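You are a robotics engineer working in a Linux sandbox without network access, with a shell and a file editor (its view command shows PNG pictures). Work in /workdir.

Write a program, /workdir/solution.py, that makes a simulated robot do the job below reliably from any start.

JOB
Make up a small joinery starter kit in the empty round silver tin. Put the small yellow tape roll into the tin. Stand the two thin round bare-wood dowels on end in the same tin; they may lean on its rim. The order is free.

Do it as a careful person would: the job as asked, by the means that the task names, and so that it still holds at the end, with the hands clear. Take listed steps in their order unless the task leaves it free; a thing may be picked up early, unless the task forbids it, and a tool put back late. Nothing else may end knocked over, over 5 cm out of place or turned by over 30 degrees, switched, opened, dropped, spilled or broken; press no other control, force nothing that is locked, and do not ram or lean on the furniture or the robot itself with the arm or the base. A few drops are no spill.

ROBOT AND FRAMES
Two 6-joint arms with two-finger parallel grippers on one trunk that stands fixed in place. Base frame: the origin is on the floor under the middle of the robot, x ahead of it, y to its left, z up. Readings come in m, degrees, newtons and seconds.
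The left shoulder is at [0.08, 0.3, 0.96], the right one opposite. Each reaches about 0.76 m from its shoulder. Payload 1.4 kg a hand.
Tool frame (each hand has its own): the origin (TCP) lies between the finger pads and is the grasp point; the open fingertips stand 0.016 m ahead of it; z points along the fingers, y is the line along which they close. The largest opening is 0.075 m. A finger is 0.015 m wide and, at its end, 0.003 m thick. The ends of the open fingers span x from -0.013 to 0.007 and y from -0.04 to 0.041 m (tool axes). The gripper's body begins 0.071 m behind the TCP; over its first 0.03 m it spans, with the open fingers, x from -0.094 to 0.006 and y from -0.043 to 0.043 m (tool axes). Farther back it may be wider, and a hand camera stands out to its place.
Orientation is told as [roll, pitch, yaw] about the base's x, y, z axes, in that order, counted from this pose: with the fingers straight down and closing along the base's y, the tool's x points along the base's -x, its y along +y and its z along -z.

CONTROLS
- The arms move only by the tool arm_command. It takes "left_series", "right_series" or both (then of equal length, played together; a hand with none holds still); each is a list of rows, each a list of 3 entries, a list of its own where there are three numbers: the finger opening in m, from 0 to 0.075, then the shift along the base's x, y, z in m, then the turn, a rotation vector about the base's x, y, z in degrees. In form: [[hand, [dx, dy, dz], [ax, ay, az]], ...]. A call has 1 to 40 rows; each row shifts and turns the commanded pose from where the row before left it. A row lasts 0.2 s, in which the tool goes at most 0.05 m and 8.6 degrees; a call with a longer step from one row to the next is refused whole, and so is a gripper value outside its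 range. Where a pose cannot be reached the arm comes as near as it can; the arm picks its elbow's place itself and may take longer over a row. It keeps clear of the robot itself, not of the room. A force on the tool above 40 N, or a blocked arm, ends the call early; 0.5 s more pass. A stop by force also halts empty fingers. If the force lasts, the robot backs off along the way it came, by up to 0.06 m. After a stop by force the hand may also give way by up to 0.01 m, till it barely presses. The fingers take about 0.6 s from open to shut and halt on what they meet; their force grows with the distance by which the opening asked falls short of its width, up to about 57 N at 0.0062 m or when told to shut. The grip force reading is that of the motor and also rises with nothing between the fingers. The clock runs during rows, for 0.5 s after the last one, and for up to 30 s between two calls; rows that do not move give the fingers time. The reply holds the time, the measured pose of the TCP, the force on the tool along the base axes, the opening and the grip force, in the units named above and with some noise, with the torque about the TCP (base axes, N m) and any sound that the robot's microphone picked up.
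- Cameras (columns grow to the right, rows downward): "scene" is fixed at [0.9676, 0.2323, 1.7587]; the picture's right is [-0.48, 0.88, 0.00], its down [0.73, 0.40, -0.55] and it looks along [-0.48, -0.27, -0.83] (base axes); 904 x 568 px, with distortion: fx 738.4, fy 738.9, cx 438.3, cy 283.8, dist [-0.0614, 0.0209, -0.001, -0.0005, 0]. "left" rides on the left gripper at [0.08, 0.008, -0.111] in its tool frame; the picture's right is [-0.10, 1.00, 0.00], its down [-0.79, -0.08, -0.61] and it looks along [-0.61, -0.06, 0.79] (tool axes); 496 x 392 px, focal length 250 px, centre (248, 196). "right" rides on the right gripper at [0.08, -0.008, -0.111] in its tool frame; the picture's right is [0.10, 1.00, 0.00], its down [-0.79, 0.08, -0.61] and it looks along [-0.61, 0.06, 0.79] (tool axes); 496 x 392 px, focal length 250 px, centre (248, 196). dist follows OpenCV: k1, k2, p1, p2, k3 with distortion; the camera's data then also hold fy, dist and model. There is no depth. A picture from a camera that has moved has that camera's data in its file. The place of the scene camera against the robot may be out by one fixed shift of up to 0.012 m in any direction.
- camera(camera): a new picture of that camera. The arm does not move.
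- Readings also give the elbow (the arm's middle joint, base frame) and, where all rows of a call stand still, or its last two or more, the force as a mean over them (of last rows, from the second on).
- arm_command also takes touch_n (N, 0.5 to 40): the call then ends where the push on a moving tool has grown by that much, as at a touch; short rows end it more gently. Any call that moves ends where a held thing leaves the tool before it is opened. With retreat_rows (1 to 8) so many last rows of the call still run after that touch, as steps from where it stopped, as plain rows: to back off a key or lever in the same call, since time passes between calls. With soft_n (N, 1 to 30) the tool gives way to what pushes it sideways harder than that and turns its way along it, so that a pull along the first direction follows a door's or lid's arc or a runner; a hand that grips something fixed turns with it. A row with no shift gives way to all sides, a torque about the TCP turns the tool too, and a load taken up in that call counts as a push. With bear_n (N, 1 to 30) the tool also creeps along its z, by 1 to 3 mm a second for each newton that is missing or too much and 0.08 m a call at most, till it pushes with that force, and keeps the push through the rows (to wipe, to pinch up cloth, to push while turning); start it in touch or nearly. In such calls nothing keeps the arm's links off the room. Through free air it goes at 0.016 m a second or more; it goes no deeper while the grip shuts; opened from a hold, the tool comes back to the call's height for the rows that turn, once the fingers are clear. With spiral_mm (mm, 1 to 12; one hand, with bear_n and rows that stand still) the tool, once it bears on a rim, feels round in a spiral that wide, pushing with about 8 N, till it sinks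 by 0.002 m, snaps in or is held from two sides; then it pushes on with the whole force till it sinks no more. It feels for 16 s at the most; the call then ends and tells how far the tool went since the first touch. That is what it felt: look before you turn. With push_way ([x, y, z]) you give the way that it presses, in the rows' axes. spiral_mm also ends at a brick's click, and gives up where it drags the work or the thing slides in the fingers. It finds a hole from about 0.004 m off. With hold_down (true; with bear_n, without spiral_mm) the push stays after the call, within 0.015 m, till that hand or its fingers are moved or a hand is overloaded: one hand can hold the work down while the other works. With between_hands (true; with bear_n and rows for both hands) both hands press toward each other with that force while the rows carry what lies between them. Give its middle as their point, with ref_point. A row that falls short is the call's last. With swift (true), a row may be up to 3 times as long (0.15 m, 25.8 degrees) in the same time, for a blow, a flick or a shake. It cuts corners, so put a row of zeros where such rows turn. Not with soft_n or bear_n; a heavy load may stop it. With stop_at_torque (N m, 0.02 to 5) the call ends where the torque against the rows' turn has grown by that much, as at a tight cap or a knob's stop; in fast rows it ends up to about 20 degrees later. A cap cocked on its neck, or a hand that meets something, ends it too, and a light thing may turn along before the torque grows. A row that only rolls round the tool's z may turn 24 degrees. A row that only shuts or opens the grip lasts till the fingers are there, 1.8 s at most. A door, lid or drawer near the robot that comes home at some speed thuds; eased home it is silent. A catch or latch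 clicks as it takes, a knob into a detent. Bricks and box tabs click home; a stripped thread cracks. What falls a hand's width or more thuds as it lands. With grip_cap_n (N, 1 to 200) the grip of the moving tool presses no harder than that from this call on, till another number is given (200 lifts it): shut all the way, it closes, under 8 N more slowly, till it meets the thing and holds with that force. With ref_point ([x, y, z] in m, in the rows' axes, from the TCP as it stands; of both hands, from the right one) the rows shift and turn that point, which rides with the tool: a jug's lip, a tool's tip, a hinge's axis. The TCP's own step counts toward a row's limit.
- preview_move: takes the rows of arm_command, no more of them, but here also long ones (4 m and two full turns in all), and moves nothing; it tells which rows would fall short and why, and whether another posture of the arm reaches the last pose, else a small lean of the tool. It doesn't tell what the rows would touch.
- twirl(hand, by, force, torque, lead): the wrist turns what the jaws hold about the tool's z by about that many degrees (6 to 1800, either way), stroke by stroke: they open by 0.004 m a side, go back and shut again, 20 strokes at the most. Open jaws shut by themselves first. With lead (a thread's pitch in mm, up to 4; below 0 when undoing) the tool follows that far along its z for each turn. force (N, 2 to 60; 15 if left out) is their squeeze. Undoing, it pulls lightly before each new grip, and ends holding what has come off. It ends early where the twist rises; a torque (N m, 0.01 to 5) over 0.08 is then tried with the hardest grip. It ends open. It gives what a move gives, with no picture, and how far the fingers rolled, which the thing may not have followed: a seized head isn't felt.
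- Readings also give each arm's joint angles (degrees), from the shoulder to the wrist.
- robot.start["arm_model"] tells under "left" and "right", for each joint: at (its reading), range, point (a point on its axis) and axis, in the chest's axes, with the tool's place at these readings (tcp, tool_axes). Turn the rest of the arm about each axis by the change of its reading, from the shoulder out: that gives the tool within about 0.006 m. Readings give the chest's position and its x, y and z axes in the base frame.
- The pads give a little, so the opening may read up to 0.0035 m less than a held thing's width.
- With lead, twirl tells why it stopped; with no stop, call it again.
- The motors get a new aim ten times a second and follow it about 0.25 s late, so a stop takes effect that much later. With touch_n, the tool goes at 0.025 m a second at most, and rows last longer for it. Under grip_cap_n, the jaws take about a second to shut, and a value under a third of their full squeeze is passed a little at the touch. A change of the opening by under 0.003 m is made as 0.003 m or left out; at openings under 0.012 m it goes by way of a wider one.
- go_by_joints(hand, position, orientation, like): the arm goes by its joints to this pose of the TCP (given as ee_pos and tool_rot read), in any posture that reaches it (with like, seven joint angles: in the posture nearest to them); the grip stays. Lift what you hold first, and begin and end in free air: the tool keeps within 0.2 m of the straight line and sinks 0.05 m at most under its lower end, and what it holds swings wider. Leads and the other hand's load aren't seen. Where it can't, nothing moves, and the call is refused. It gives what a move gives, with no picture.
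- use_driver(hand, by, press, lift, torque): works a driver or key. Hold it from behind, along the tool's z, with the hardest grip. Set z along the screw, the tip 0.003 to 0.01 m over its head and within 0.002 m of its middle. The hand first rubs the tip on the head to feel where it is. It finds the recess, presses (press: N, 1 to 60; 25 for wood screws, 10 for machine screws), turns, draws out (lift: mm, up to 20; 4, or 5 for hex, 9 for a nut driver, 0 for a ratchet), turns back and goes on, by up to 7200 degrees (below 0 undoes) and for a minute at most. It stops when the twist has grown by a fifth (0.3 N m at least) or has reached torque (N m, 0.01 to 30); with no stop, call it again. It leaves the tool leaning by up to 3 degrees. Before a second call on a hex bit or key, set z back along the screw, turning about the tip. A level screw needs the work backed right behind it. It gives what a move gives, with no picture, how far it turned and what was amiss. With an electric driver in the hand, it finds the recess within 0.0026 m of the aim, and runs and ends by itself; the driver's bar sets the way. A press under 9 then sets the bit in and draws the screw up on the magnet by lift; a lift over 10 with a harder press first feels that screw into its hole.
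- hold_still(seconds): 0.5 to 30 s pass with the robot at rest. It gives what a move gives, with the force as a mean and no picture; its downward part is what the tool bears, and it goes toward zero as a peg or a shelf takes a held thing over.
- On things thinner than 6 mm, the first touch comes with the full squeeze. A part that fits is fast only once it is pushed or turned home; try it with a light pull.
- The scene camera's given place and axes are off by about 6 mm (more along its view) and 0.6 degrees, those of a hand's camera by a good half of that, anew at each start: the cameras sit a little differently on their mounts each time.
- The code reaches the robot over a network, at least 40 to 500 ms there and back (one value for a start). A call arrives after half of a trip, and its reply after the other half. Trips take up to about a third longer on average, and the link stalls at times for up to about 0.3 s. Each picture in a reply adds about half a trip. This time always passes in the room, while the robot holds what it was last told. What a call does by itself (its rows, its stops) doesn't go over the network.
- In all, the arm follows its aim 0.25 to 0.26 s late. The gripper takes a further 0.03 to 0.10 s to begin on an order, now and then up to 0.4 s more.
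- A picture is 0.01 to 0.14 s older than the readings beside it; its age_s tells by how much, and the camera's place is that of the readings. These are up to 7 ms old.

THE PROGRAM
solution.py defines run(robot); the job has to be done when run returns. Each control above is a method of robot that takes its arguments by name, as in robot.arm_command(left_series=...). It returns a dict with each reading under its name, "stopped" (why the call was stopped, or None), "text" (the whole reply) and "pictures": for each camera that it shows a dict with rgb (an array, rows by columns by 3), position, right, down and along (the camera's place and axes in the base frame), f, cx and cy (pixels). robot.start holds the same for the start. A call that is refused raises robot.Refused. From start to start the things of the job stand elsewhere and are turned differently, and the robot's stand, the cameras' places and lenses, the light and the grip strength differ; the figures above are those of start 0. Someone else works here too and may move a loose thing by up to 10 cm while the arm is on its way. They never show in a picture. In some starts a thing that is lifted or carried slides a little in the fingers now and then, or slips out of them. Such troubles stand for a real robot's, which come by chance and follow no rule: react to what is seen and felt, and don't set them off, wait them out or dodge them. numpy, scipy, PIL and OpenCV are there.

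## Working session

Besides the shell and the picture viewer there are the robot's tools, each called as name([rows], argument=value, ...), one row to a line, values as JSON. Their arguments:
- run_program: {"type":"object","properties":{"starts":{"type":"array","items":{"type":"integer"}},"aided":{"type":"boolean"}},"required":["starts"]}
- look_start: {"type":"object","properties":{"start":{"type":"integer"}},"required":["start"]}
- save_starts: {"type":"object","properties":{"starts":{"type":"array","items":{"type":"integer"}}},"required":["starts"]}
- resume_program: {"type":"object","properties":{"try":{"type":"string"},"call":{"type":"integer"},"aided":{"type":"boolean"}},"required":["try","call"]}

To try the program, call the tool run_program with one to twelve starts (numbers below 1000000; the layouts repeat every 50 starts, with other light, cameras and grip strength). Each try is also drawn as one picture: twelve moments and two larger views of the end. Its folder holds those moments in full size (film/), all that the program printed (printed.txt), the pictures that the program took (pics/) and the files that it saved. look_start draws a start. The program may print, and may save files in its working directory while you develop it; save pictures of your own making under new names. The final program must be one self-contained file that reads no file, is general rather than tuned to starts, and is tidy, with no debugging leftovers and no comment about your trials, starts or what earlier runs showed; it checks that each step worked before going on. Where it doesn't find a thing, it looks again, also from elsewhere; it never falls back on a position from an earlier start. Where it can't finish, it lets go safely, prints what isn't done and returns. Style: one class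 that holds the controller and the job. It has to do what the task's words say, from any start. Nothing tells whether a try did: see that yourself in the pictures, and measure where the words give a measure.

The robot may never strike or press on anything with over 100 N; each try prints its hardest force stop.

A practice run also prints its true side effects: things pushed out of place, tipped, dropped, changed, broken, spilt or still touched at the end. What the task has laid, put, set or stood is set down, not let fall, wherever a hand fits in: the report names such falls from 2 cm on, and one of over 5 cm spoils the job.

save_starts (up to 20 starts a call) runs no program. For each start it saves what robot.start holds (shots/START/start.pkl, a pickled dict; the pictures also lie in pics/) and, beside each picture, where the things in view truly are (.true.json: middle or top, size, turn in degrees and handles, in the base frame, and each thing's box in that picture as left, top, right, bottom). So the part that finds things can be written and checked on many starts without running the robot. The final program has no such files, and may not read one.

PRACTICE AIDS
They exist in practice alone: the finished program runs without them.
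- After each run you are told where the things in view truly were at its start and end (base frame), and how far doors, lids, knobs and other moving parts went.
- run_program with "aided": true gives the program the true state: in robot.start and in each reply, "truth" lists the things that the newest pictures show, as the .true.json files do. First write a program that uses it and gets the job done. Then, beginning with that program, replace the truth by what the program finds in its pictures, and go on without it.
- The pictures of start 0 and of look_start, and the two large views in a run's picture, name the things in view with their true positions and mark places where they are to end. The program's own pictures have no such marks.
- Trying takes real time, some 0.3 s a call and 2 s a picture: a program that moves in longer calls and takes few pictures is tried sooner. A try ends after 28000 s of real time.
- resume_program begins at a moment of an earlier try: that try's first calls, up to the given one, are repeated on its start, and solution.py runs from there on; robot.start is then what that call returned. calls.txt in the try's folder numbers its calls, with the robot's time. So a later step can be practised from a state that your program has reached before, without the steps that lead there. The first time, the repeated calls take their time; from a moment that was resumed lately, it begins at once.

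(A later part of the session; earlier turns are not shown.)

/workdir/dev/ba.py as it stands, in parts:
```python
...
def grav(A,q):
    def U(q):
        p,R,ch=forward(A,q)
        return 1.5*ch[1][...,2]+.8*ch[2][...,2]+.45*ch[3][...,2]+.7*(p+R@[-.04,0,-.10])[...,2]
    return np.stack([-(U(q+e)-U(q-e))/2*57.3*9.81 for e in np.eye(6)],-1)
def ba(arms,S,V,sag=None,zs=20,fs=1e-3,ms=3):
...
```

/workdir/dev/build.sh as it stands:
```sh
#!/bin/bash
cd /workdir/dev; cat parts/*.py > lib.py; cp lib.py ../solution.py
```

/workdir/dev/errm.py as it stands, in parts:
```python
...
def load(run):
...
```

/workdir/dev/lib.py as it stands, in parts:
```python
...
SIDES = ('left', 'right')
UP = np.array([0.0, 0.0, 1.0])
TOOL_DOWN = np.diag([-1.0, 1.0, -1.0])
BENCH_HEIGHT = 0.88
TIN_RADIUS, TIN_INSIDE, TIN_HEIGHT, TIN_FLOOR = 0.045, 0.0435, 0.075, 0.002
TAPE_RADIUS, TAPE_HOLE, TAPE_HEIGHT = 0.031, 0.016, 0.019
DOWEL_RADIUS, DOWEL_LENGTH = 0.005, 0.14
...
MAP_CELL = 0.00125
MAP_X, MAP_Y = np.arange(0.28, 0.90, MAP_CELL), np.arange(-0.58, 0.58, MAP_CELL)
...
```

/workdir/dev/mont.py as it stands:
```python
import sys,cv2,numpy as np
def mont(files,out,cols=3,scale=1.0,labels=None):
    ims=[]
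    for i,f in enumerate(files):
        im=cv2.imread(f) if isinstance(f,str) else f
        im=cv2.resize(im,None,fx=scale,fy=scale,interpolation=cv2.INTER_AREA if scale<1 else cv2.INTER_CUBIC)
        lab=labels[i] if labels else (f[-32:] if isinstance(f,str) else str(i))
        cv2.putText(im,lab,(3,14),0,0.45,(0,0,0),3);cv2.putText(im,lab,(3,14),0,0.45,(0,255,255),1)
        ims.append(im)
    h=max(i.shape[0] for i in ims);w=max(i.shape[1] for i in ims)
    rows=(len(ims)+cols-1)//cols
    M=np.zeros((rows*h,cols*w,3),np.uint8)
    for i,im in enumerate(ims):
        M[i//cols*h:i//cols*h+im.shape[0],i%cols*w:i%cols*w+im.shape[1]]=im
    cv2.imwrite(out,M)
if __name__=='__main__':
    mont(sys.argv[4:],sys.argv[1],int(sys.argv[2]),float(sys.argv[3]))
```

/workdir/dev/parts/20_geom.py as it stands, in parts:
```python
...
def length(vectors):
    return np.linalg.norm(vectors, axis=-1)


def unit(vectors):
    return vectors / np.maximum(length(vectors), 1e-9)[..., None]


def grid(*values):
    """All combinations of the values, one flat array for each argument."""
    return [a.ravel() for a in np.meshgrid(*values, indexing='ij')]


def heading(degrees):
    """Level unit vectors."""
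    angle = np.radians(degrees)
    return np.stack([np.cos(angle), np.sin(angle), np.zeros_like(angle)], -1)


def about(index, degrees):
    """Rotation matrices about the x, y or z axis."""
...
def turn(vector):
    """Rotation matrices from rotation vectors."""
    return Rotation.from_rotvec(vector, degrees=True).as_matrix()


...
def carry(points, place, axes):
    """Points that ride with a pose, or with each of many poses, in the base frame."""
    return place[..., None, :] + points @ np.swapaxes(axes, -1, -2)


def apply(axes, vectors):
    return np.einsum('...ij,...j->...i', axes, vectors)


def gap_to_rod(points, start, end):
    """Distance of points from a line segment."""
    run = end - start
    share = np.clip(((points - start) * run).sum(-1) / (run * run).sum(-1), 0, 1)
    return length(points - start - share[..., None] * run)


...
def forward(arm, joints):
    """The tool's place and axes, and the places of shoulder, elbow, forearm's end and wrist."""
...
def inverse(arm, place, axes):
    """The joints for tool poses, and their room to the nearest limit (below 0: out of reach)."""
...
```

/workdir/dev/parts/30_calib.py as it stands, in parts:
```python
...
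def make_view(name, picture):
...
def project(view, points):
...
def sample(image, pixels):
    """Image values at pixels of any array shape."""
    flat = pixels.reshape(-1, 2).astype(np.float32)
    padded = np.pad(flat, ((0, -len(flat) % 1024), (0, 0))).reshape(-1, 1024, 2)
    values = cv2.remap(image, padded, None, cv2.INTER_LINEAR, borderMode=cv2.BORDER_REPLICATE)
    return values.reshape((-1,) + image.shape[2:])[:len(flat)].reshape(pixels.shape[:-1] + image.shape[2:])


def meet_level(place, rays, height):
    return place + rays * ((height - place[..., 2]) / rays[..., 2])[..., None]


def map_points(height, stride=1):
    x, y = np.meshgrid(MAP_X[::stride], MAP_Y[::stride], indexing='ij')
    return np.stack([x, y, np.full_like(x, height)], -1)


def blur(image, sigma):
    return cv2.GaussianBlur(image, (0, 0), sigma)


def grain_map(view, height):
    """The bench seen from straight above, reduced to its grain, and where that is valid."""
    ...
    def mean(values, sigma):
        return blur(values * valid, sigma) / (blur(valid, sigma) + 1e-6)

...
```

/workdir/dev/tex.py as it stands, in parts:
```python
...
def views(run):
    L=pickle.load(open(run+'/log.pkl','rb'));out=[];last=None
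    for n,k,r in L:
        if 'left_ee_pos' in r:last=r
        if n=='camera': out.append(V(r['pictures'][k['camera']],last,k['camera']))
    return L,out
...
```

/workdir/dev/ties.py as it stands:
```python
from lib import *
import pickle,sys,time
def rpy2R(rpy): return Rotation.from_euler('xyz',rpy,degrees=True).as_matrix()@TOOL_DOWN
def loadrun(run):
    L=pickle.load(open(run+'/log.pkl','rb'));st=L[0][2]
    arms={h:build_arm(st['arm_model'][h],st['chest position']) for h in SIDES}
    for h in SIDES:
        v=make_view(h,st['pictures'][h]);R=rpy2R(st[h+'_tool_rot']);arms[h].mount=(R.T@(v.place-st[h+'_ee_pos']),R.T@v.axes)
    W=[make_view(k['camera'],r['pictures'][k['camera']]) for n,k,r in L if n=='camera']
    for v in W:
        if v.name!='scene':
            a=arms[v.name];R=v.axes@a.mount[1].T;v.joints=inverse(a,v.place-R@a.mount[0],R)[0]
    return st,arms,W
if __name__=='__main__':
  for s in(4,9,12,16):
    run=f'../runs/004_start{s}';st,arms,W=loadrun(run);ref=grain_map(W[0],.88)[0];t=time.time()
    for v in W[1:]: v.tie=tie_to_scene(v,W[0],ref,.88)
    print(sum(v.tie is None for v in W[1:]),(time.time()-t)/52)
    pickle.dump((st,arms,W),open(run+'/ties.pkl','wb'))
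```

```bash
cd /workdir/dev; cat >> parts/30_calib.py <<'E'
FINGER_TIPS = np.array([[0.0055, -0.0390, 0.0125], [0.0055, 0.0390, 0.0125]])


def find_finger_tips(views, mount):
    """Rays to the tips of the open fingers, which stand dark before the changing bench; or None."""
    grey = np.percentile([view.rgb.mean(-1) for view in views], 60, axis=0).astype(np.float32)
    camera = Record(**{**vars(views[0]), 'place': mount[0], 'axes': mount[1]})
    rays = []
    for u, v in project(camera, FINGER_TIPS).astype(int):
        window = cv2.resize(grey[v - 24:v + 32, u - 24:u + 24], None, fx=4, fy=4, interpolation=cv2.INTER_CUBIC)
        dark = window < (np.percentile(window[-40:], 10) + np.median(window[:60])) / 2
        labels = cv2.connectedComponents(dark.astype(np.uint8))[1]
        rows, columns = np.nonzero(labels == np.bincount(labels[-1], dark[-1]).argmax())
        if rows.min() < 2:
            return None
        tip = (np.array([columns[rows < rows.min() + 8].mean(), rows.min()]) + 0.5) / 4 - 0.5
        rays.append((tip + [u - 24, v - 24] - camera.centre) / camera.focal)
    return np.array(rays)


E
./build.sh; cat > t2.py <<'E'
from ba import *
out=[]
for s in range(20):
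    st=pickle.load(open(f'../shots/{s}/start.pkl','rb'))
    for h in SIDES:
        v=make_view(h,st['pictures'][h]);R=rpy2R(st[h+'_tool_rot']);m=(R.T@(v.place-st[h+'_ee_pos']),R.T@v.axes)
        r=find_finger_tips([v],m)
        if r is None: continue
        d=np.c_[r,[1,1]]@m[1].T;sep=(d[1]/1-d[0]/1)
        # both tips share x and z
        A=np.c_[d[1],-d[0]];t=np.linalg.lstsq(A,[0,.078,0],rcond=None)[0];P=m[0]+d*t[::-1,None]
        out.append(np.r_[P.mean(0)*1e3,h=='left'])
out=np.array(out);print(len(out),np.median(out,0),out.mean(0),out.std(0));print(out[:,:3].round(0).T)
for s in(4,9,12,16):
    st,arms,W=pickle.load(open(f'../runs/004_start{s}/ties.pkl','rb'));V=[v for v in W[1:] if v.tie]
    x,r,_=ba(arms,W[0],V,None,zs=.01)
    for h,y in zip(SIDES,(x[7:19],x[19:31])):
        m=arms[h].mount;m=(m[0]+y[6:9]*1e-3,turn(y[9:12])@m[1])
        r=find_finger_tips([v for v in V if v.name==h][:10],m)
        d=np.c_[r,[1,1]]@m[1].T;A=np.c_[d[1],-d[0]];t=np.linalg.lstsq(A,[0,.078,0],rcond=None)[0];P=m[0]+d*t[::-1,None];print(s,h,P.mean(0)*1e3)
E
python3 t2.py
```

```text
33 [ 7.45 -0.75 13.4   1.  ] [ 8.48 -0.49 12.51  0.52] [5.98 3.62 8.36 0.5 ]
[[ 2.  7. 13. -1. -0.  2.  7. 17.  8.  5.  5.  3.  8. 22. 12.  7.  4.  7.  9. 10. 15.  7. 13.  8.  1. 18.  1.  3. 17. 14. 20.  6. 10.]
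 [-1. -1.  6. -4. -3.  1. -0. -8.  2.  1. -1.  6. -1.  5. -0.  1. -1.  1. -2. -1.  5.  2. -4.  3. -1. -6. -2.  2. -8.  2. -7.  2. -2.]
 [22. 11.  8. 28. 25. 23. 11. -4. 12. 20. 15. 19. 21. -2.  9. 14. 22. 14. 15.  8.  9. 15.  2. 11. 17. -3. 19. 13. -1. 13. -4. 15. 13.]]
4 left [ 7.55 -1.03 12.96]
4 right [ 5.56  0.56 14.04]
9 left [ 6.96 -0.15 14.58]
9 right [ 6.01  0.06 14.  ]
12 left [ 7.07  0.   10.16]
12 right [ 7.1  -0.66 13.24]
16 left [ 5.05 -1.38 15.36]
16 right [ 6.53 -0.19 15.12]
```

```bash
cd /workdir/dev; sed -i 's/FINGER_TIPS = .*/FINGER_TIPS = np.array([[0.0067, -0.039, 0.0137], [0.0067, 0.039, 0.0137]])/' parts/30_calib.py
cat >> parts/30_calib.py <<'E'
def solve_calibration(arms, scene, views):
    """Joint offsets, hand camera mounts, scene camera pose and bench height that fit the ties."""
    spread = np.array([0.012] * 3 + [0.6] * 3 + [0.02] + ([1.5, 1, 1, 3, 2, 3] + [0.004] * 3 + [0.3] * 3) * 2)
    data = {}
    for side in SIDES:
        own = [view for view in views if view.name == side]
        data[side] = Record(joints=np.array([view.joints for view in own]),
                            tips=find_finger_tips(own, arms[side].given_mount),
                            **{key: np.array([getattr(view.tie, key) for view in own])
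                               for key in ('rays', 'scene_rays', 'weight')})

    def unpack(x):
        x = x * spread
        fit = Record(scene=(scene.place + x[:3], turn(x[3:6]) @ scene.axes), bench=BENCH_HEIGHT + x[6],
                     offset={}, mount={})
        for side, y in zip(SIDES, x[7:].reshape(2, 12)):
            place, axes = arms[side].given_mount
            fit.offset[side], fit.mount[side] = y[:6], (place + y[6:9], turn(y[9:]) @ axes)
        return fit

    def misfit(x):
        fit, parts = unpack(x), [x]
        for side, seen in data.items():
            place, axes, _ = forward(arms[side], seen.joints + fit.offset[side])
            eye, look = fit.mount[side]
            here = meet_level((place + axes @ eye)[:, None], seen.rays @ np.swapaxes(axes @ look, 1, 2), fit.bench)
            there = meet_level(fit.scene[0], seen.scene_rays @ fit.scene[1].T, fit.bench)
            parts.append(apply(seen.weight, (here - there)[..., :2]).ravel() / 0.003)
            if seen.tips is not None:
                tips = (FINGER_TIPS - eye) @ look
                parts.append((tips[:, :2] / tips[:, 2:] - seen.tips).ravel() / 0.0015)
        return np.concatenate(parts)

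    best = least_squares(misfit, np.zeros(len(spread)), loss='soft_l1', f_scale=2.0)
    result = unpack(best.x)
    result.error = 0.003 * best.fun[len(spread):].std()
    return result


E
./build.sh; cat > t3.py <<'E'
from ba import *
rng=np.random.default_rng(0)
for s in(4,9,12,16):
    st,arms,W=pickle.load(open(f'../runs/004_start{s}/ties.pkl','rb'));V=[v for v in W[1:] if v.tie]
    for a in arms.values(): a.given_mount=a.mount
    t=time.time();full=solve_calibration(arms,W[0],V);print(s,full.bench,full.error,time.time()-t,[full.offset[h] for h in SIDES])
    pickle.dump(full,open(f'../runs/004_start{s}/fit.pkl','wb'))
    # low test poses
    for n in(5,8,12):
        E=[]
        for rep in range(4):
            sub=[v for h in SIDES for v in rng.choice([v for v in V if v.name==h],n,replace=False)]
            f=solve_calibration(arms,W[0],sub)
            for h,sg in zip(SIDES,(1,-1)):
                p=np.c_[rng.uniform(.4,.62,200),sg*rng.uniform(-.1,.3,200),np.full(200,.9)];R=about(2,rng.uniform(-90,90,200))@about(1,rng.uniform(-45,20,200))@TOOL_DOWN
                q,m=inverse(arms[h],p,R);q=q[m>0]
                pa=forward(arms[h],q+full.offset[h])[0];pb=forward(arms[h],q+f.offset[h])[0]
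                c=np.array([.5,0,.88]);ray=(c-full.scene[0])@full.scene[1];c=meet_level(full.scene[0],full.scene[1]@ray,full.bench);c2=meet_level(f.scene[0],f.scene[1]@ray,f.bench)
                E.append(((pa-c)-(pb-c2))*1e3)
        print('   ',n,np.sqrt((np.concatenate(E)**2).mean(0)))
from mont import mont
ims=[]
for s in(1,7,11,13,3,16):
    st=pickle.load(open(f'../shots/{s}/start.pkl','rb'));v=make_view('scene',st['pictures']['scene'])
    P=map_points(.885)[40:400,330:830];im=sample(v.rgb,project(v,P));l=np.log(blur(im.astype('f4'),.8)+6)
    g=lambda a,k:np.clip(128+k*(a-np.median(a)),0,255).astype('u1')[...,None].repeat(3,-1)
    ims+=[im[...,::-1].copy(),g(l[...,0]-l[...,1],600),g(l[...,1]-l[...,2],300)]
mont(ims,'m1.png',6,.65)
E
python3 t3.py
```

```text
4 0.8791738944095419 0.0010499690469981428 0.7928807735443115 [array([ 0.76,  1.4 , -1.13,  0.59, -0.8 , -1.58]), array([-0.12,  0.85, -0.63, -0.04,  1.2 ,  3.82])]
    5 [5.12 4.07 2.66]
    8 [2.1  1.25 1.4 ]
    12 [0.87 0.58 0.98]
9 0.8819124180548076 0.0008032806860313096 0.6395506858825684 [array([ 1.32,  0.71, -0.24,  4.9 ,  0.06,  1.23]), array([ 1.95,  0.36, -0.61,  1.33, -1.58, -1.52])]
    5 [1.35 1.23 1.45]
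    8 [1.36 0.83 1.17]
    12 [0.73 0.33 0.69]
12 0.8752751013508414 0.0008333190788919688 0.7228403091430664 [array([-0.06,  0.9 , -0.23, -2.72, -0.53,  0.63]), array([-0.58,  0.44, -0.04, -1.86,  0.52, -2.33])]
    5 [0.91 1.08 1.63]
    8 [1.59 1.68 1.44]
    12 [0.8  0.58 0.98]
16 0.8737315740894948 0.001254780686919706 0.6559443473815918 [array([-1.07, -0.7 ,  2.33, -4.37,  0.38,  0.64]), array([-0.44,  0.62,  0.61, -0.51, -1.52, -3.05])]
    5 [2.34 1.55 1.09]
    8 [2.12 1.38 1.26]
    12 [1.34 0.65 0.89]
```

View /workdir/dev/m1.png

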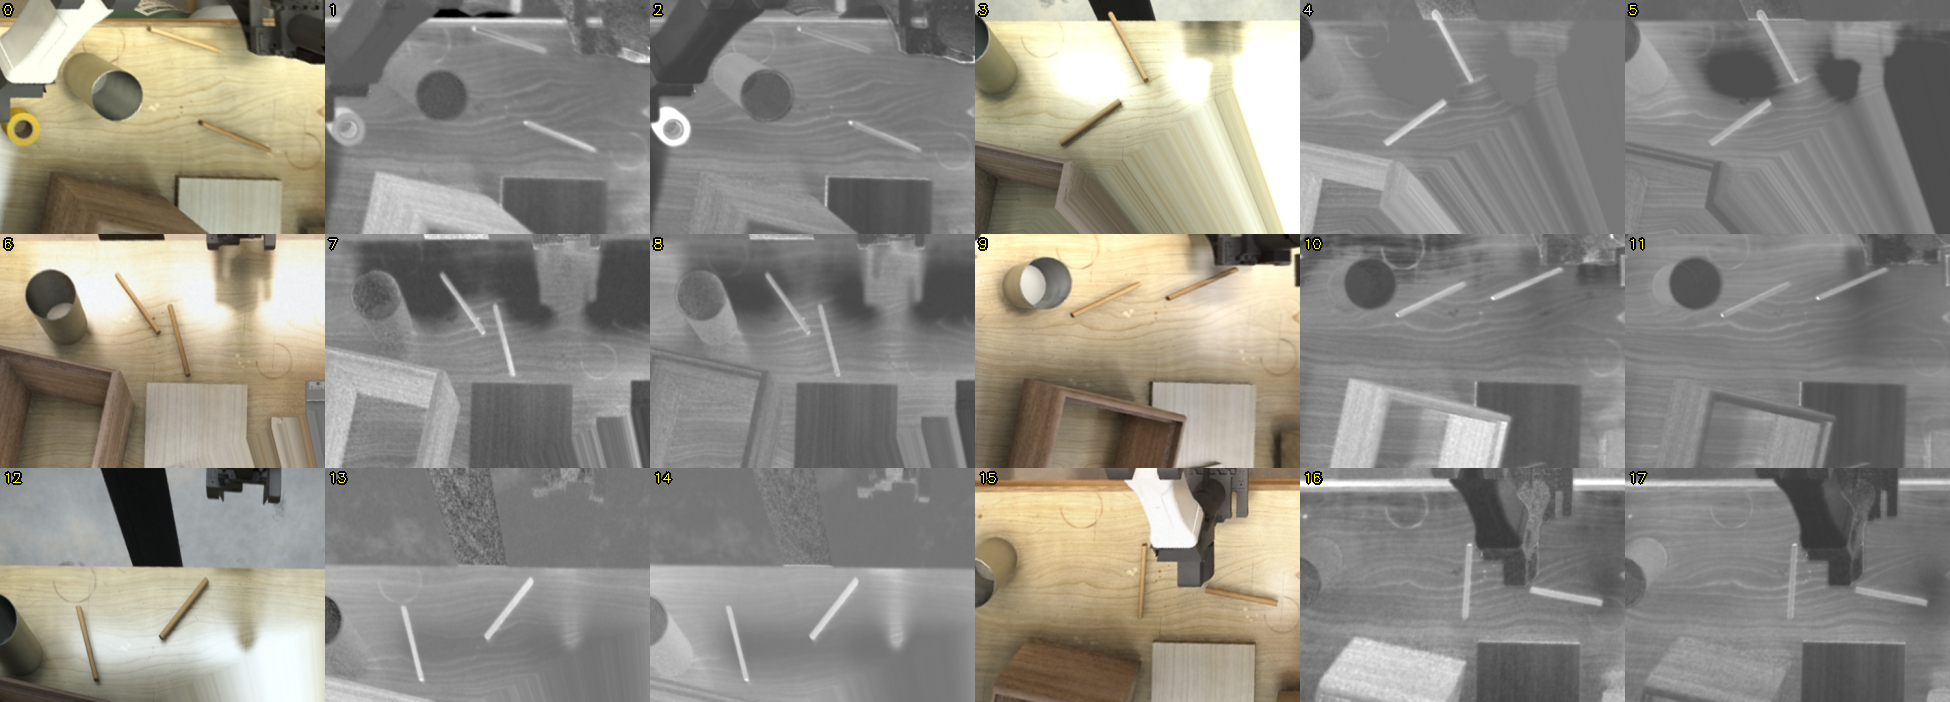

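```bash
cd /workdir/dev; cat > parts/40_find.py <<'E'
# ---------------------------------------------------------------- finding things

FINGER_PROFILE = np.array([[0.016, -0.005, 0.003], [-0.018, -0.039, 0.007], [-0.037, -0.062, 0.0145],
                           [-0.050, -0.094, 0.020], [-0.071, -0.094, 0.020]])
FINGER_FRONT = 0.007
RING = heading(np.arange(0.0, 360.0, 7.5))


def finger_edges(opening, sign, depths):
    """The four long edges of a finger; the profile gives depth, back edge and thickness."""
    back, thick = (np.interp(-depths, -FINGER_PROFILE[:, 0], FINGER_PROFILE[:, k]) for k in (1, 2))
    return np.array([np.stack(np.broadcast_arrays(x, sign * (opening / 2 + y), depths), -1)
                     for x in (back, FINGER_FRONT) for y in (0.0, thick)])


def add_features(view, tool=None, opening=None):
    """Colour measures for the searches, and the part of the picture that the own hand leaves free."""
    logs = np.log(blur(view.rgb.astype(np.float32), 0.6) + 10)
    red, yellow = logs[..., 0] - logs[..., 1], logs[..., 1] - logs[..., 2]
    view.light = logs.mean(-1)
    view.yellow = np.clip((yellow - 0.75 * np.abs(red) - 0.45) / 0.3, 0, 1)
    view.warmth = (red + yellow) * np.clip((0.8 - red) / 0.2, 0, 1)
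    view.wood = view.warmth * (1 - view.yellow)
    view.free = np.ones(view.rgb.shape[:2], np.float32)
    if tool is not None:
        body = np.stack(grid([-0.098, 0.006], [-0.045, 0.045], [-0.071, -0.085]), -1)
        for part in [body] + [finger_edges(opening, sign, FINGER_PROFILE[k:k + 2, 0]).reshape(-1, 3)
                              for sign in (-1, 1) for k in range(len(FINGER_PROFILE) - 1)]:
            cv2.fillConvexPoly(view.free, cv2.convexHull(project(view, carry(part, *tool)).round().astype(np.int32)), 0)
    view.free = cv2.erode(view.free, np.ones((5, 5)), borderValue=0)


def visible(view, points, tin=None):
    """1 where points show in the picture, past the own hand and the wall of the tin."""
    seen = sample(view.free, project(view, points)) > 0.5
    if tin is not None:
        ray, start = view.place - points, points - tin
        rise = np.clip((TIN_HEIGHT - start[..., 2]) / np.maximum(ray[..., 2], 1e-3), 0, 1)
        start, ray = start[..., :2], ray[..., :2] * rise[..., None] + 1e-6
        inside = length(start) < TIN_RADIUS
        seen &= np.where(inside, length(start + ray) < TIN_INSIDE - 0.002,
                         (rise == 0) | (gap_to_rod(np.zeros(2), start, start + ray) > TIN_RADIUS))
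    return seen


def pooled(parts):
    """Mean of (values, weights) pairs over views, held down where little was seen."""
    total = sum((values * weights).mean(-1) for values, weights in parts)
    return total / np.maximum(sum(weights.mean(-1) for _, weights in parts), 0.4)


def dowel_score(views, ends, tin=None):
    """How well rods, given by their two ends, match warm bars with ends: up to about 1."""
    start, axis = ends[:, None, 0], unit(ends[:, None, 1] - ends[:, None, 0])
    line = start + axis * np.linspace(0.004, DOWEL_LENGTH - 0.004, 18)[:, None]
    outward = axis * np.array([-1.0, 1.0])[:, None]
    sides, tips = [], []
    for view in views:
        def wood(points):
            return sample(view.wood, project(view, points))

        sight = unit(ends.mean(1, keepdims=True) - view.place)
        across = unit(np.cross(axis, sight)) * DOWEL_RADIUS
        steps = np.array([wood(line + 0.6 * k * across) - wood(line + 1.45 * k * across) for k in (-1, 1)])
        steps = np.tanh(steps / 0.15)
        sides.append((0.6 * steps.min(0) + 0.4 * steps.mean(0), visible(view, line, tin)))
        slant = (axis * sight).sum(-1, keepdims=True)
        edge = ends + outward * DOWEL_RADIUS * np.minimum(abs(slant) / np.sqrt(1.001 - slant ** 2), 2)
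        step = sum(wood(edge - k * outward) - wood(edge + k * outward) for k in (0.0015, 0.003, 0.007)) / 3
        tips.append((np.tanh(step / 0.2), visible(view, edge + 0.004 * outward, tin)))
    return 0.7 * pooled(sides) + 0.3 * pooled(tips)


def tape_score(views, centres, axes=UP, tin=None):
    """How well rolls match the outline and hole of a yellow patch: up to 1."""
    centres, axes = centres[:, None], np.broadcast_to(axes, centres.shape)[:, None]
    first = unit(np.cross(axes, [0.8, 0.6, 0.01]))
    spokes = RING[:, :1] * first + RING[:, 1:2] * np.cross(axes, first)
    parts = []
    for view in views:
        def yellow(points):
            return sample(view.yellow, project(view, points))

        top = axes * np.sign(((view.place - centres) * axes).sum(-1, keepdims=True)) * TAPE_HEIGHT / 2
        facing = ((view.place - centres - spokes * TAPE_RADIUS) * spokes).sum(-1, keepdims=True) > 0
        rim = centres + np.where(facing, -top, top) + spokes * TAPE_RADIUS
        outline = sum(yellow(rim - k * spokes) - yellow(rim + k * spokes) for k in (0.001, 0.0025, 0.006)) / 3
        parts.append((outline, visible(view, rim, tin)))
        hole = centres + top + spokes * (TAPE_HOLE + 0.0015)
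        inner = sum(yellow(hole + k * spokes) - yellow(hole - k * spokes) for k in (0.001, 0.0025, 0.006)) / 3
        parts.append((inner, 0.7 * visible(view, hole, tin)))
    return pooled(parts)


def tin_score(views, feet):
    """How well upright tins, given by the middle of the foot, match a rim and a base: up to 1."""
    parts = []
    for view in views:
        def step(image, points, gap):
            return sample(image, project(view, points + gap * RING)) - sample(image, project(view, points - gap * RING))

        rim = feet[:, None] + TIN_HEIGHT * UP + RING * (TIN_RADIUS + TIN_INSIDE) / 2
        edge = sum(np.tanh(step(view.warmth, rim, k) / 0.2 + abs(step(view.light, rim, k)) / 0.8)
                   for k in (0.0015, 0.003, 0.006)) / 3
        parts.append((edge, visible(view, rim)))
        base = feet[:, None] + RING * TIN_RADIUS
        facing = (unit(view.place - base) * RING).sum(-1) > 0.1
        edge = sum(np.tanh(step(view.light, base, k) / 0.25) for k in (0.0015, 0.004)) / 2
        parts.append((edge, 0.5 * facing * visible(view, base)))
    return pooled(parts)


def polish(score, start, spread, count=160, rounds=7):
    """The best parameters near a start by narrowing random search, and their score."""
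    rng = np.random.default_rng(0)
    best, spread = np.array(start, float), np.array(spread, float)
    for _ in range(rounds):
        trials = np.vstack([best, best + spread * rng.normal(size=(count, len(best)))])
        values = score(trials)
        order = np.argsort(-values)
        best, spread = trials[order[0]], np.maximum(trials[order[:count // 10]].std(0), 0.45 * spread)
    return best, values[order[0]]


def on_level(xy, height):
    return np.concatenate([xy, np.full_like(xy[..., :1], height)], -1)


def lying_ends(x, bench):
    """The ends of lying dowels from their x, y and heading."""
    middle = on_level(x[..., :2], bench + DOWEL_RADIUS)[..., None, :]
    return middle + heading(x[..., 2:]) * np.array([[-0.5], [0.5]]) * DOWEL_LENGTH


def fit_thing(kind, views, x, bench, spread, tin=None):
    """Fits a tin, a flat tape roll or a lying dowel, given as x, y (and heading), to the views."""
    score = {'tin': lambda x: tin_score(views, on_level(x, bench)),
             'tape': lambda x: tape_score(views, on_level(x, bench + TAPE_HEIGHT / 2), tin=tin),
             'dowel': lambda x: dowel_score(views, lying_ends(x, bench), tin)}[kind]
    x, value = polish(score, x, [spread, spread, 600 * spread][:len(x)])
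    return Record(kind=kind, x=x, score=value)


def fused_map(views, feature, height):
    """A colour measure on a level plane, less its surroundings, as a mean over the views."""
    points = map_points(height, 2)
    total, weight = 0.0, 1e-3
    for view in views:
        away = points - view.place
        seen = (visible(view, points) & (length(away[..., :2]) < -2.5 * away[..., 2])).astype(np.float32)
        values = sample(getattr(view, feature), project(view, points))
        total = total + seen * np.clip(values - blur(values * seen, 20) / (blur(seen, 20) + 1e-6), -0.4, 0.4)
        weight = weight + seen
    return total / weight


def search(kind, views, bench, tin=None, count=5):
    """The likeliest places of a kind of thing anywhere on the bench, fitted, the best first."""
    feature, height = {'tin': ('warmth', TIN_HEIGHT), 'tape': ('yellow', TAPE_HEIGHT),
                       'dowel': ('wood', DOWEL_RADIUS)}[kind]
    image = fused_map(views, feature, bench + height)
    offsets = np.stack(np.meshgrid(*[np.arange(-36, 37) * 2 * MAP_CELL] * 2, indexing='ij'), -1)
    radius = length(offsets)

    def mean(region):
        return cv2.filter2D(image, -1, (region / region.sum()).astype(np.float32))

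    headings = np.arange(0.0, 180.0, 5.0)
    if kind == 'dowel':
        responses = []
        for angle in headings:
            along, across = np.moveaxis(offsets @ about(2, angle)[:2, :2], -1, 0)
            halves = [abs(along - k * DOWEL_LENGTH / 4) < DOWEL_LENGTH / 4 for k in (-1, 1)]
            cores = [mean(half & (abs(across) < 0.0035)) for half in halves]
            flanks = [mean((abs(along) < DOWEL_LENGTH / 2) & (abs(across - k) < 0.003)) for k in (-0.011, 0.011)]
            beyond = mean((abs(abs(along) - DOWEL_LENGTH / 2 - 0.012) < 0.007) & (abs(across) < 0.0035))
            responses.append(np.minimum(*cores) - np.maximum(np.maximum(*flanks), beyond))
    elif kind == 'tape':
        responses = [mean((radius > TAPE_HOLE) & (radius < TAPE_RADIUS)) - mean(abs(radius - 0.048) < 0.006)]
    else:
        responses = [mean(abs(radius - TIN_RADIUS - 0.005) < 0.004) - mean(abs(radius - TIN_RADIUS + 0.006) < 0.004)]
    response, which, found = np.max(responses, 0), np.argmax(responses, 0), []
    for _ in range(count):
        i, j = np.unravel_index(response.argmax(), response.shape)
        x = np.array([MAP_X[2 * i], MAP_Y[2 * j]] + [headings[which[i, j]]] * (kind == 'dowel'))
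        found.append(fit_thing(kind, views, x, bench, 0.003, tin))
        taken = lying_ends(x, bench)[:, :2] if kind == 'dowel' else x + [[0, 0], [0, 1e-3]]
        response[gap_to_rod(map_points(0, 2)[..., :2], *taken) < (0.012 if kind == 'dowel' else 0.03)] = -1
    return sorted(found, key=lambda thing: -thing.score)


def bare_bench(views, bench):
    """A map of where the views agree on the grain, so that nothing stands there."""
    total, squares, count = 0.0, 0.0, 0.0
    for view in views:
        grain, valid = grain_map(view, bench)
        grain = blur(grain, 1.0)
        total, squares, count = total + grain, squares + grain ** 2, count + valid
    return blur(total ** 2 - squares, 7) > 0.12 * blur(np.maximum(count - 1, 1) * squares, 7) + 1e-3


E
./build.sh; cat > t4.py <<'E'
from ba import *
from mont import mont
ims=[]
for s in(4,9,12,16):
    st,arms,W=pickle.load(open(f'../runs/004_start{s}/ties.pkl','rb'));f=pickle.load(open(f'../runs/004_start{s}/fit.pkl','rb'))
    W=W[:1]+W[1:13]+W[27:39]
    for v in W:
        if v.name=='scene': v.place,v.axes=f.scene;add_features(v)
        else:
            p,R,_=forward(arms[v.name],v.joints+f.offset[v.name]);m=f.mount[v.name];v.place,v.axes=p+R@m[0],R@m[1];add_features(v,(p,R),.075)
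    print(s,[(t['name'][-4:],t['centre'][:2],t['yaw']) for t in st['truth'][:4]])
    for kind in('tin','tape','dowel'):
        for VV in(W,W[:1]):
            t=time.time();F=search(kind,VV,f.bench);print('  ',kind,len(VV),'%.1fs'%(time.time()-t),[(np.round(a.x,3).tolist(),round(float(a.score),2)) for a in F[:2+(kind=='dowel')]])
        F=search(kind,W,f.bench)[0];E=[]
        for v in W[1:]:
            a=fit_thing(kind,[v],F.x,f.bench,.006)
            if a.score>.4:E.append(np.r_[(a.x-F.x)[:2]*1e3,a.score])
        print('      single',len(E),np.mean(E,0),np.std(E,0),np.abs(E).max(0))
    b=bare_bench(W,f.bench);im=sample(W[0].rgb,project(W[0],map_points(f.bench)))[...,::-1].copy();im[~b]//=3;ims.append(im)
mont(ims,'m1.png',2,1)
E
python3 t4.py
```

```text
4 [('tape', [0.441, -0.258], 63.0), (' tin', [0.439, 0.025], 131.0), ('owel', [0.585, 0.272], -62.0), ('owel', [0.595, 0.056], 72.0)]
   tin 25 7.2s [([0.44, 0.027], 0.79), ([0.706, -0.378], 0.21)]
   tin 1 0.4s [([0.441, 0.029], 0.84), ([0.709, -0.364], 0.4)]
      single 20 [0.98 0.26 0.85] [2.03 1.99 0.08] [4.47 3.77 0.96]
   tape 25 5.3s [([0.444, -0.255], 0.48), ([0.401, -0.273], 0.1)]
   tape 1 0.4s [([0.442, -0.253], 0.53), ([0.495, -0.253], 0.11)]
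      single 13 [-1.1  -0.    0.59] [1.59 3.4  0.06] [3.94 5.93 0.67]
   dowel 25 3.1s [([0.581, 0.273, 117.665], 0.78), ([0.593, 0.059, 72.89], 0.71), ([0.312, 0.156, 92.767], 0.18)]
   dowel 1 1.2s [([0.582, 0.274, 117.72], 0.91), ([0.594, 0.059, 72.839], 0.82), ([0.61, 0.162, 89.427], 0.35)]
      single 16 [-0.89 -0.83  0.81] [1.66 2.03 0.1 ] [4.33 4.4  0.93]
9 [('tape', [0.525, -0.187], -66.0), (' tin', [0.515, -0.001], 179.0), ('owel', [0.488, 0.376], -52.0), ('owel', [0.546, 0.137], -62.0)]
   tin 25 6.7s [([0.506, 0.008], 0.8), ([0.511, -0.268], 0.17)]
   tin 1 0.4s [([0.506, 0.008], 0.79), ([0.596, -0.185], 0.45)]
      single 23 [0.68 0.04 0.83] [1.71 1.82 0.06] [3.46 4.04 0.94]
   tape 25 5.2s [([0.52, -0.179], 0.5), ([0.469, -0.178], 0.08)]
   tape 1 0.3s [([0.519, -0.18], 0.53), ([0.47, -0.165], 0.11)]
      single 19 [-0.33 -0.35  0.57] [1.31 2.07 0.1 ] [3.49 5.94 0.77]
   dowel 25 3.0s [([0.469, 0.386, 128.784], 0.64), ([0.394, -0.361, 91.104], 0.55), ([0.529, 0.153, 117.329], 0.47)]
   dowel 1 1.2s [([0.469, 0.384, 129.556], 0.88), ([0.393, -0.358, 91.32], 0.82), ([0.314, -0.086, 92.63], 0.75)]
      single 16 [-0.66 -0.86  0.69] [1.85 4.69 0.14] [4.16 8.43 0.94]
12 [('tape', [0.559, -0.179], 61.0), (' tin', [0.475, -0.04], -88.0), ('owel', [0.454, 0.272], -44.0), ('owel', [0.581, 0.14], -127.0)]
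   tin 25 6.9s [([0.487, -0.044], 0.76), ([0.705, -0.582], 0.14)]
   tin 1 0.4s [([0.487, -0.045], 0.81), ([0.734, -0.361], 0.57)]
      single 22 [0.63 0.56 0.79] [1.6  2.29 0.08] [3.38 6.06 0.88]
   tape 25 5.2s [([0.568, -0.184], 0.41), ([0.542, -0.224], 0.06)]
   tape 1 0.3s [([0.568, -0.183], 0.57), ([0.55, -0.231], 0.11)]
      single 14 [ 0.2  -0.24  0.59] [0.6  1.31 0.05] [1.38 2.15 0.68]
   dowel 25 3.3s [([0.465, 0.27, 134.865], 0.81), ([0.592, 0.138, 52.597], 0.69), ([0.708, -0.592, -3.223], 0.17)]
   dowel 1 1.2s [([0.454, -0.411, 89.165], 0.91), ([0.466, 0.27, 134.491], 0.75), ([0.592, 0.136, 52.322], 0.71)]
      single 13 [ 0.46 -0.63  0.84] [2.   1.68 0.09] [4.69 5.16 0.94]
16 [('tape', [0.559, -0.301], 131.0), (' tin', [0.508, -0.138], 58.0), ('owel', [0.579, 0.335], -101.0), ('owel', [0.549, 0.146], -4.0)]
   tin 25 6.5s [([0.512, -0.146], 0.67), ([0.672, -0.58], 0.12)]
   tin 1 0.4s [([0.641, -0.285], 0.5), ([0.66, -0.334], 0.46)]
      single 22 [ 0.48 -0.29  0.71] [2.54 2.4  0.11] [7.09 4.68 0.92]
   tape 25 4.9s [([0.561, -0.312], 0.32), ([0.51, -0.315], 0.08)]
   tape 1 0.3s [([0.56, -0.311], 0.6), ([0.574, -0.262], 0.11)]
      single 8 [0.17 0.98 0.56] [0.93 2.22 0.09] [1.49 6.05 0.71]
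   dowel 25 2.7s [([0.587, 0.328, 78.376], 0.73), ([0.556, 0.138, 174.323], 0.72), ([0.444, -0.425, 88.876], 0.7)]
   dowel 1 1.1s [([0.373, 0.525, 89.077], 0.98), ([0.443, -0.42, 89.188], 0.89), ([0.364, -0.129, 87.897], 0.71)]
      single 10 [ 0.84 -0.41  0.75] [2.02 3.24 0.14] [3.62 8.21 0.93]
```

View /workdir/dev/m1.png

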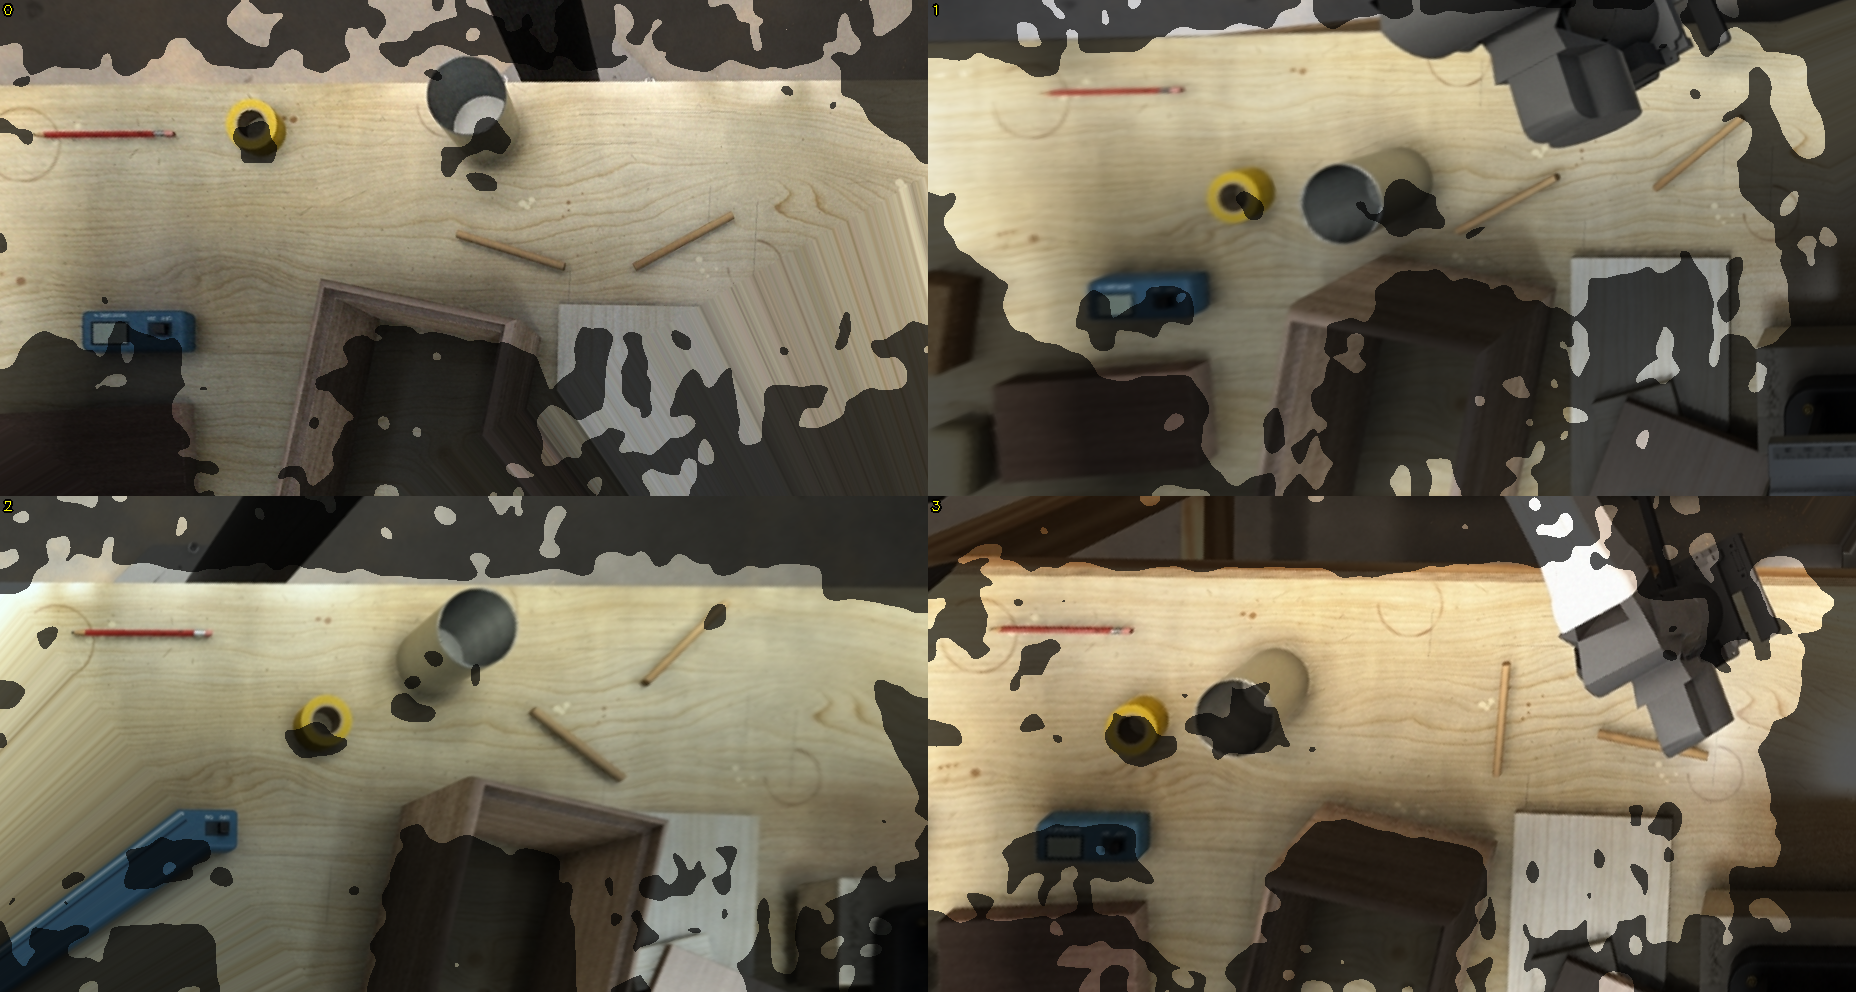

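```bash
cd /workdir/dev; cat > t5.py <<'E'
from ba import *
import copy
def ba2(arms,S,V,use):
    D={h:[np.array([getattr(v.tie,k) for v in V if v.name==h]) for k in('rays','scene_rays','weight')]+[np.array([v.joints for v in V if v.name==h])] for h in SIDES}
    G={h:grav(arms[h],D[h][3]) for h in SIDES}
    DQ={h:np.sign(np.diff(np.r_[D[h][3][:1]*0,D[h][3]],axis=0)) for h in SIDES}
    TP={h:find_finger_tips([v for v in V if v.name==h],arms[h].mount) for h in SIDES}
    e=1e-4
    per=[2,1,1,3,2,3]+[4]*3+[.3]*3+[10 if 'T' in use else e]*3+[1 if 'R' in use else e]*2+[3 if 'L' in use else e]*4+[.5 if 'A' in use else e]*2
    sd=np.r_[[10]*3,[.6]*3,20,[.5 if 'G' in use else e]*6,[.3 if 'B' in use else e]*6,per,per];n=len(per)
    def res(x):
        x=x*sd;out=[];z=.88+x[6]*1e-3
        for k,h in enumerate(SIDES):
            r,sr,w,q=D[h];y=x[19+k*n:19+k*n+n];a=copy.copy(arms[h])
            a.links=a.links+np.array([[y[17],0,0],[0,0,y[18]],[y[19],0,0],[y[20],0,0]])*1e-3
            p,R,_=forward(a,q+y[:6]+G[h]*x[7:13]+DQ[h]*x[13:19])
            Q=turn([y[15],y[16],0]);p=(p-a.base)@Q.T+a.base+y[12:15]*1e-3;R=Q@R
            eye=a.mount[0]+y[6:9]*1e-3;look=turn(y[9:12])@a.mount[1]
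            A=meet_level((p+R@eye)[:,None],r@(R@look).transpose(0,2,1),z);b=meet_level(S.place+x[:3]*1e-3,sr@(turn(x[3:6])@S.axes).T,z)
            out.append(apply(w,(A-b)[...,:2]).ravel()/.002)
            t=(FINGER_TIPS-eye)@look;out.append((t[:,:2]/t[:,2:]-TP[h]).ravel()/.0015)
        return np.r_[np.concatenate(out),x/sd]
    o=least_squares(res,np.zeros(len(sd)));x=o.x*sd
    return x,o.fun[:-len(sd)].std()*2,n
for s in(4,9,12,16):
    st,arms,W=pickle.load(open(f'../runs/004_start{s}/ties.pkl','rb'));V=[v for v in W[1:] if v.tie]
    for use in('','T','TR','TRL','TRGB','TRLGB'):
        x,r,n=ba2(arms,W[0],V,use);print(s,use,'rms %.2f'%r,end=' | ')
        if use in('TRLGB',):
            print('\n  scene',x[:7],'G',x[7:13],'B',x[13:19])
            for k in(0,1):y=x[19+k*n:19+k*n+n];print('   off',y[:6],'T',y[12:15],'R',y[15:17],'L',y[17:21])
E
python3 t5.py
```

```text
4  rms 1.03 | 4 T rms 0.83 | 4 TR rms 0.62 | 4 TRL rms 0.59 | 4 TRGB rms 0.32 | 4 TRLGB rms 0.31 | 
  scene [ 2.41 -8.02 -6.79 -0.07 -0.22  0.46  3.49] G [-0.    0.05  0.01  0.51  0.72  0.29] B [-0.14 -0.02 -0.02 -0.01 -0.07 -0.04]
   off [ 0.17  0.46  0.26 -0.51 -0.84 -1.85] T [-0.53  7.99  2.37] R [ 0.22 -1.34] L [1.34 1.1  0.34 1.53]
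   off [-0.38 -0.26 -0.01 -0.25  1.3   4.07] T [-1.88  0.03  3.55] R [ 0.02 -0.45] L [-0.19  0.32  1.99  1.17]
9  rms 0.80 | 9 T rms 0.71 | 9 TR rms 0.68 | 9 TRL rms 0.65 | 9 TRGB rms 0.39 | 9 TRLGB rms 0.38 | 
  scene [-4.48 -4.35 -1.45  0.06  0.22  0.16  5.38] G [0.   0.04 0.15 0.19 0.84 0.25] B [-0.13  0.    0.03  0.01 -0.04 -0.04]
   off [-0.03 -0.12 -1.53  6.12 -0.01  1.28] T [10.39  3.03 -5.24] R [-0.2  -0.61] L [ 3.55  0.08  0.18 -0.35]
   off [ 0.61  0.53 -0.79  0.79 -1.48 -1.56] T [-5.91  1.32  5.34] R [ 0.07 -0.85] L [ 0.76  0.95  0.88 -0.04]
12  rms 0.82 | 12 T rms 0.80 | 12 TR rms 0.59 | 12 TRL rms 0.57 | 12 TRGB rms 0.32 | 12 TRLGB rms 0.31 | 
  scene [ 1.08  1.63 -4.98  0.19  0.27 -0.14  3.58] G [-0.    0.03  0.01  0.33  0.67  0.26] B [-0.14 -0.02 -0.01 -0.01 -0.06 -0.04]
   off [ 0.18  0.16 -0.37 -2.16 -0.63  0.48] T [-2.3  -2.05  2.19] R [ 0.15 -0.68] L [ 0.45 -0.86  0.77 -0.11]
   off [-0.36  0.6  -0.17 -1.64  0.57 -2.47] T [1.22 0.42 1.89] R [ 0.13 -1.17] L [-0.42 -0.79 -0.34  0.17]
16  rms 1.22 | 16 T rms 1.12 | 16 TR rms 1.07 | 16 TRL rms 0.97 | 16 TRGB rms 0.95 | 16 TRLGB rms 0.81 | 
  scene [ 16.61  -1.07 -14.66  -0.18  -0.03  -1.39  -3.37] G [-0.    0.05  0.53  0.11  0.89  0.66] B [-0.1  -0.02 -0.    0.01 -0.02 -0.03]
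   off [-1.06 -1.43  3.09 -6.66  0.34  0.81] T [-11.83  -1.86  20.79] R [ 0.06 -1.16] L [ 14.88  -4.13 -10.64   7.07]
   off [-0.57 -0.17 -3.6   1.3  -1.6  -2.84] T [-4.79  2.93 -5.28] R [ 0.13 -0.23] L [ 0.99  0.02 -3.71  4.13]
```

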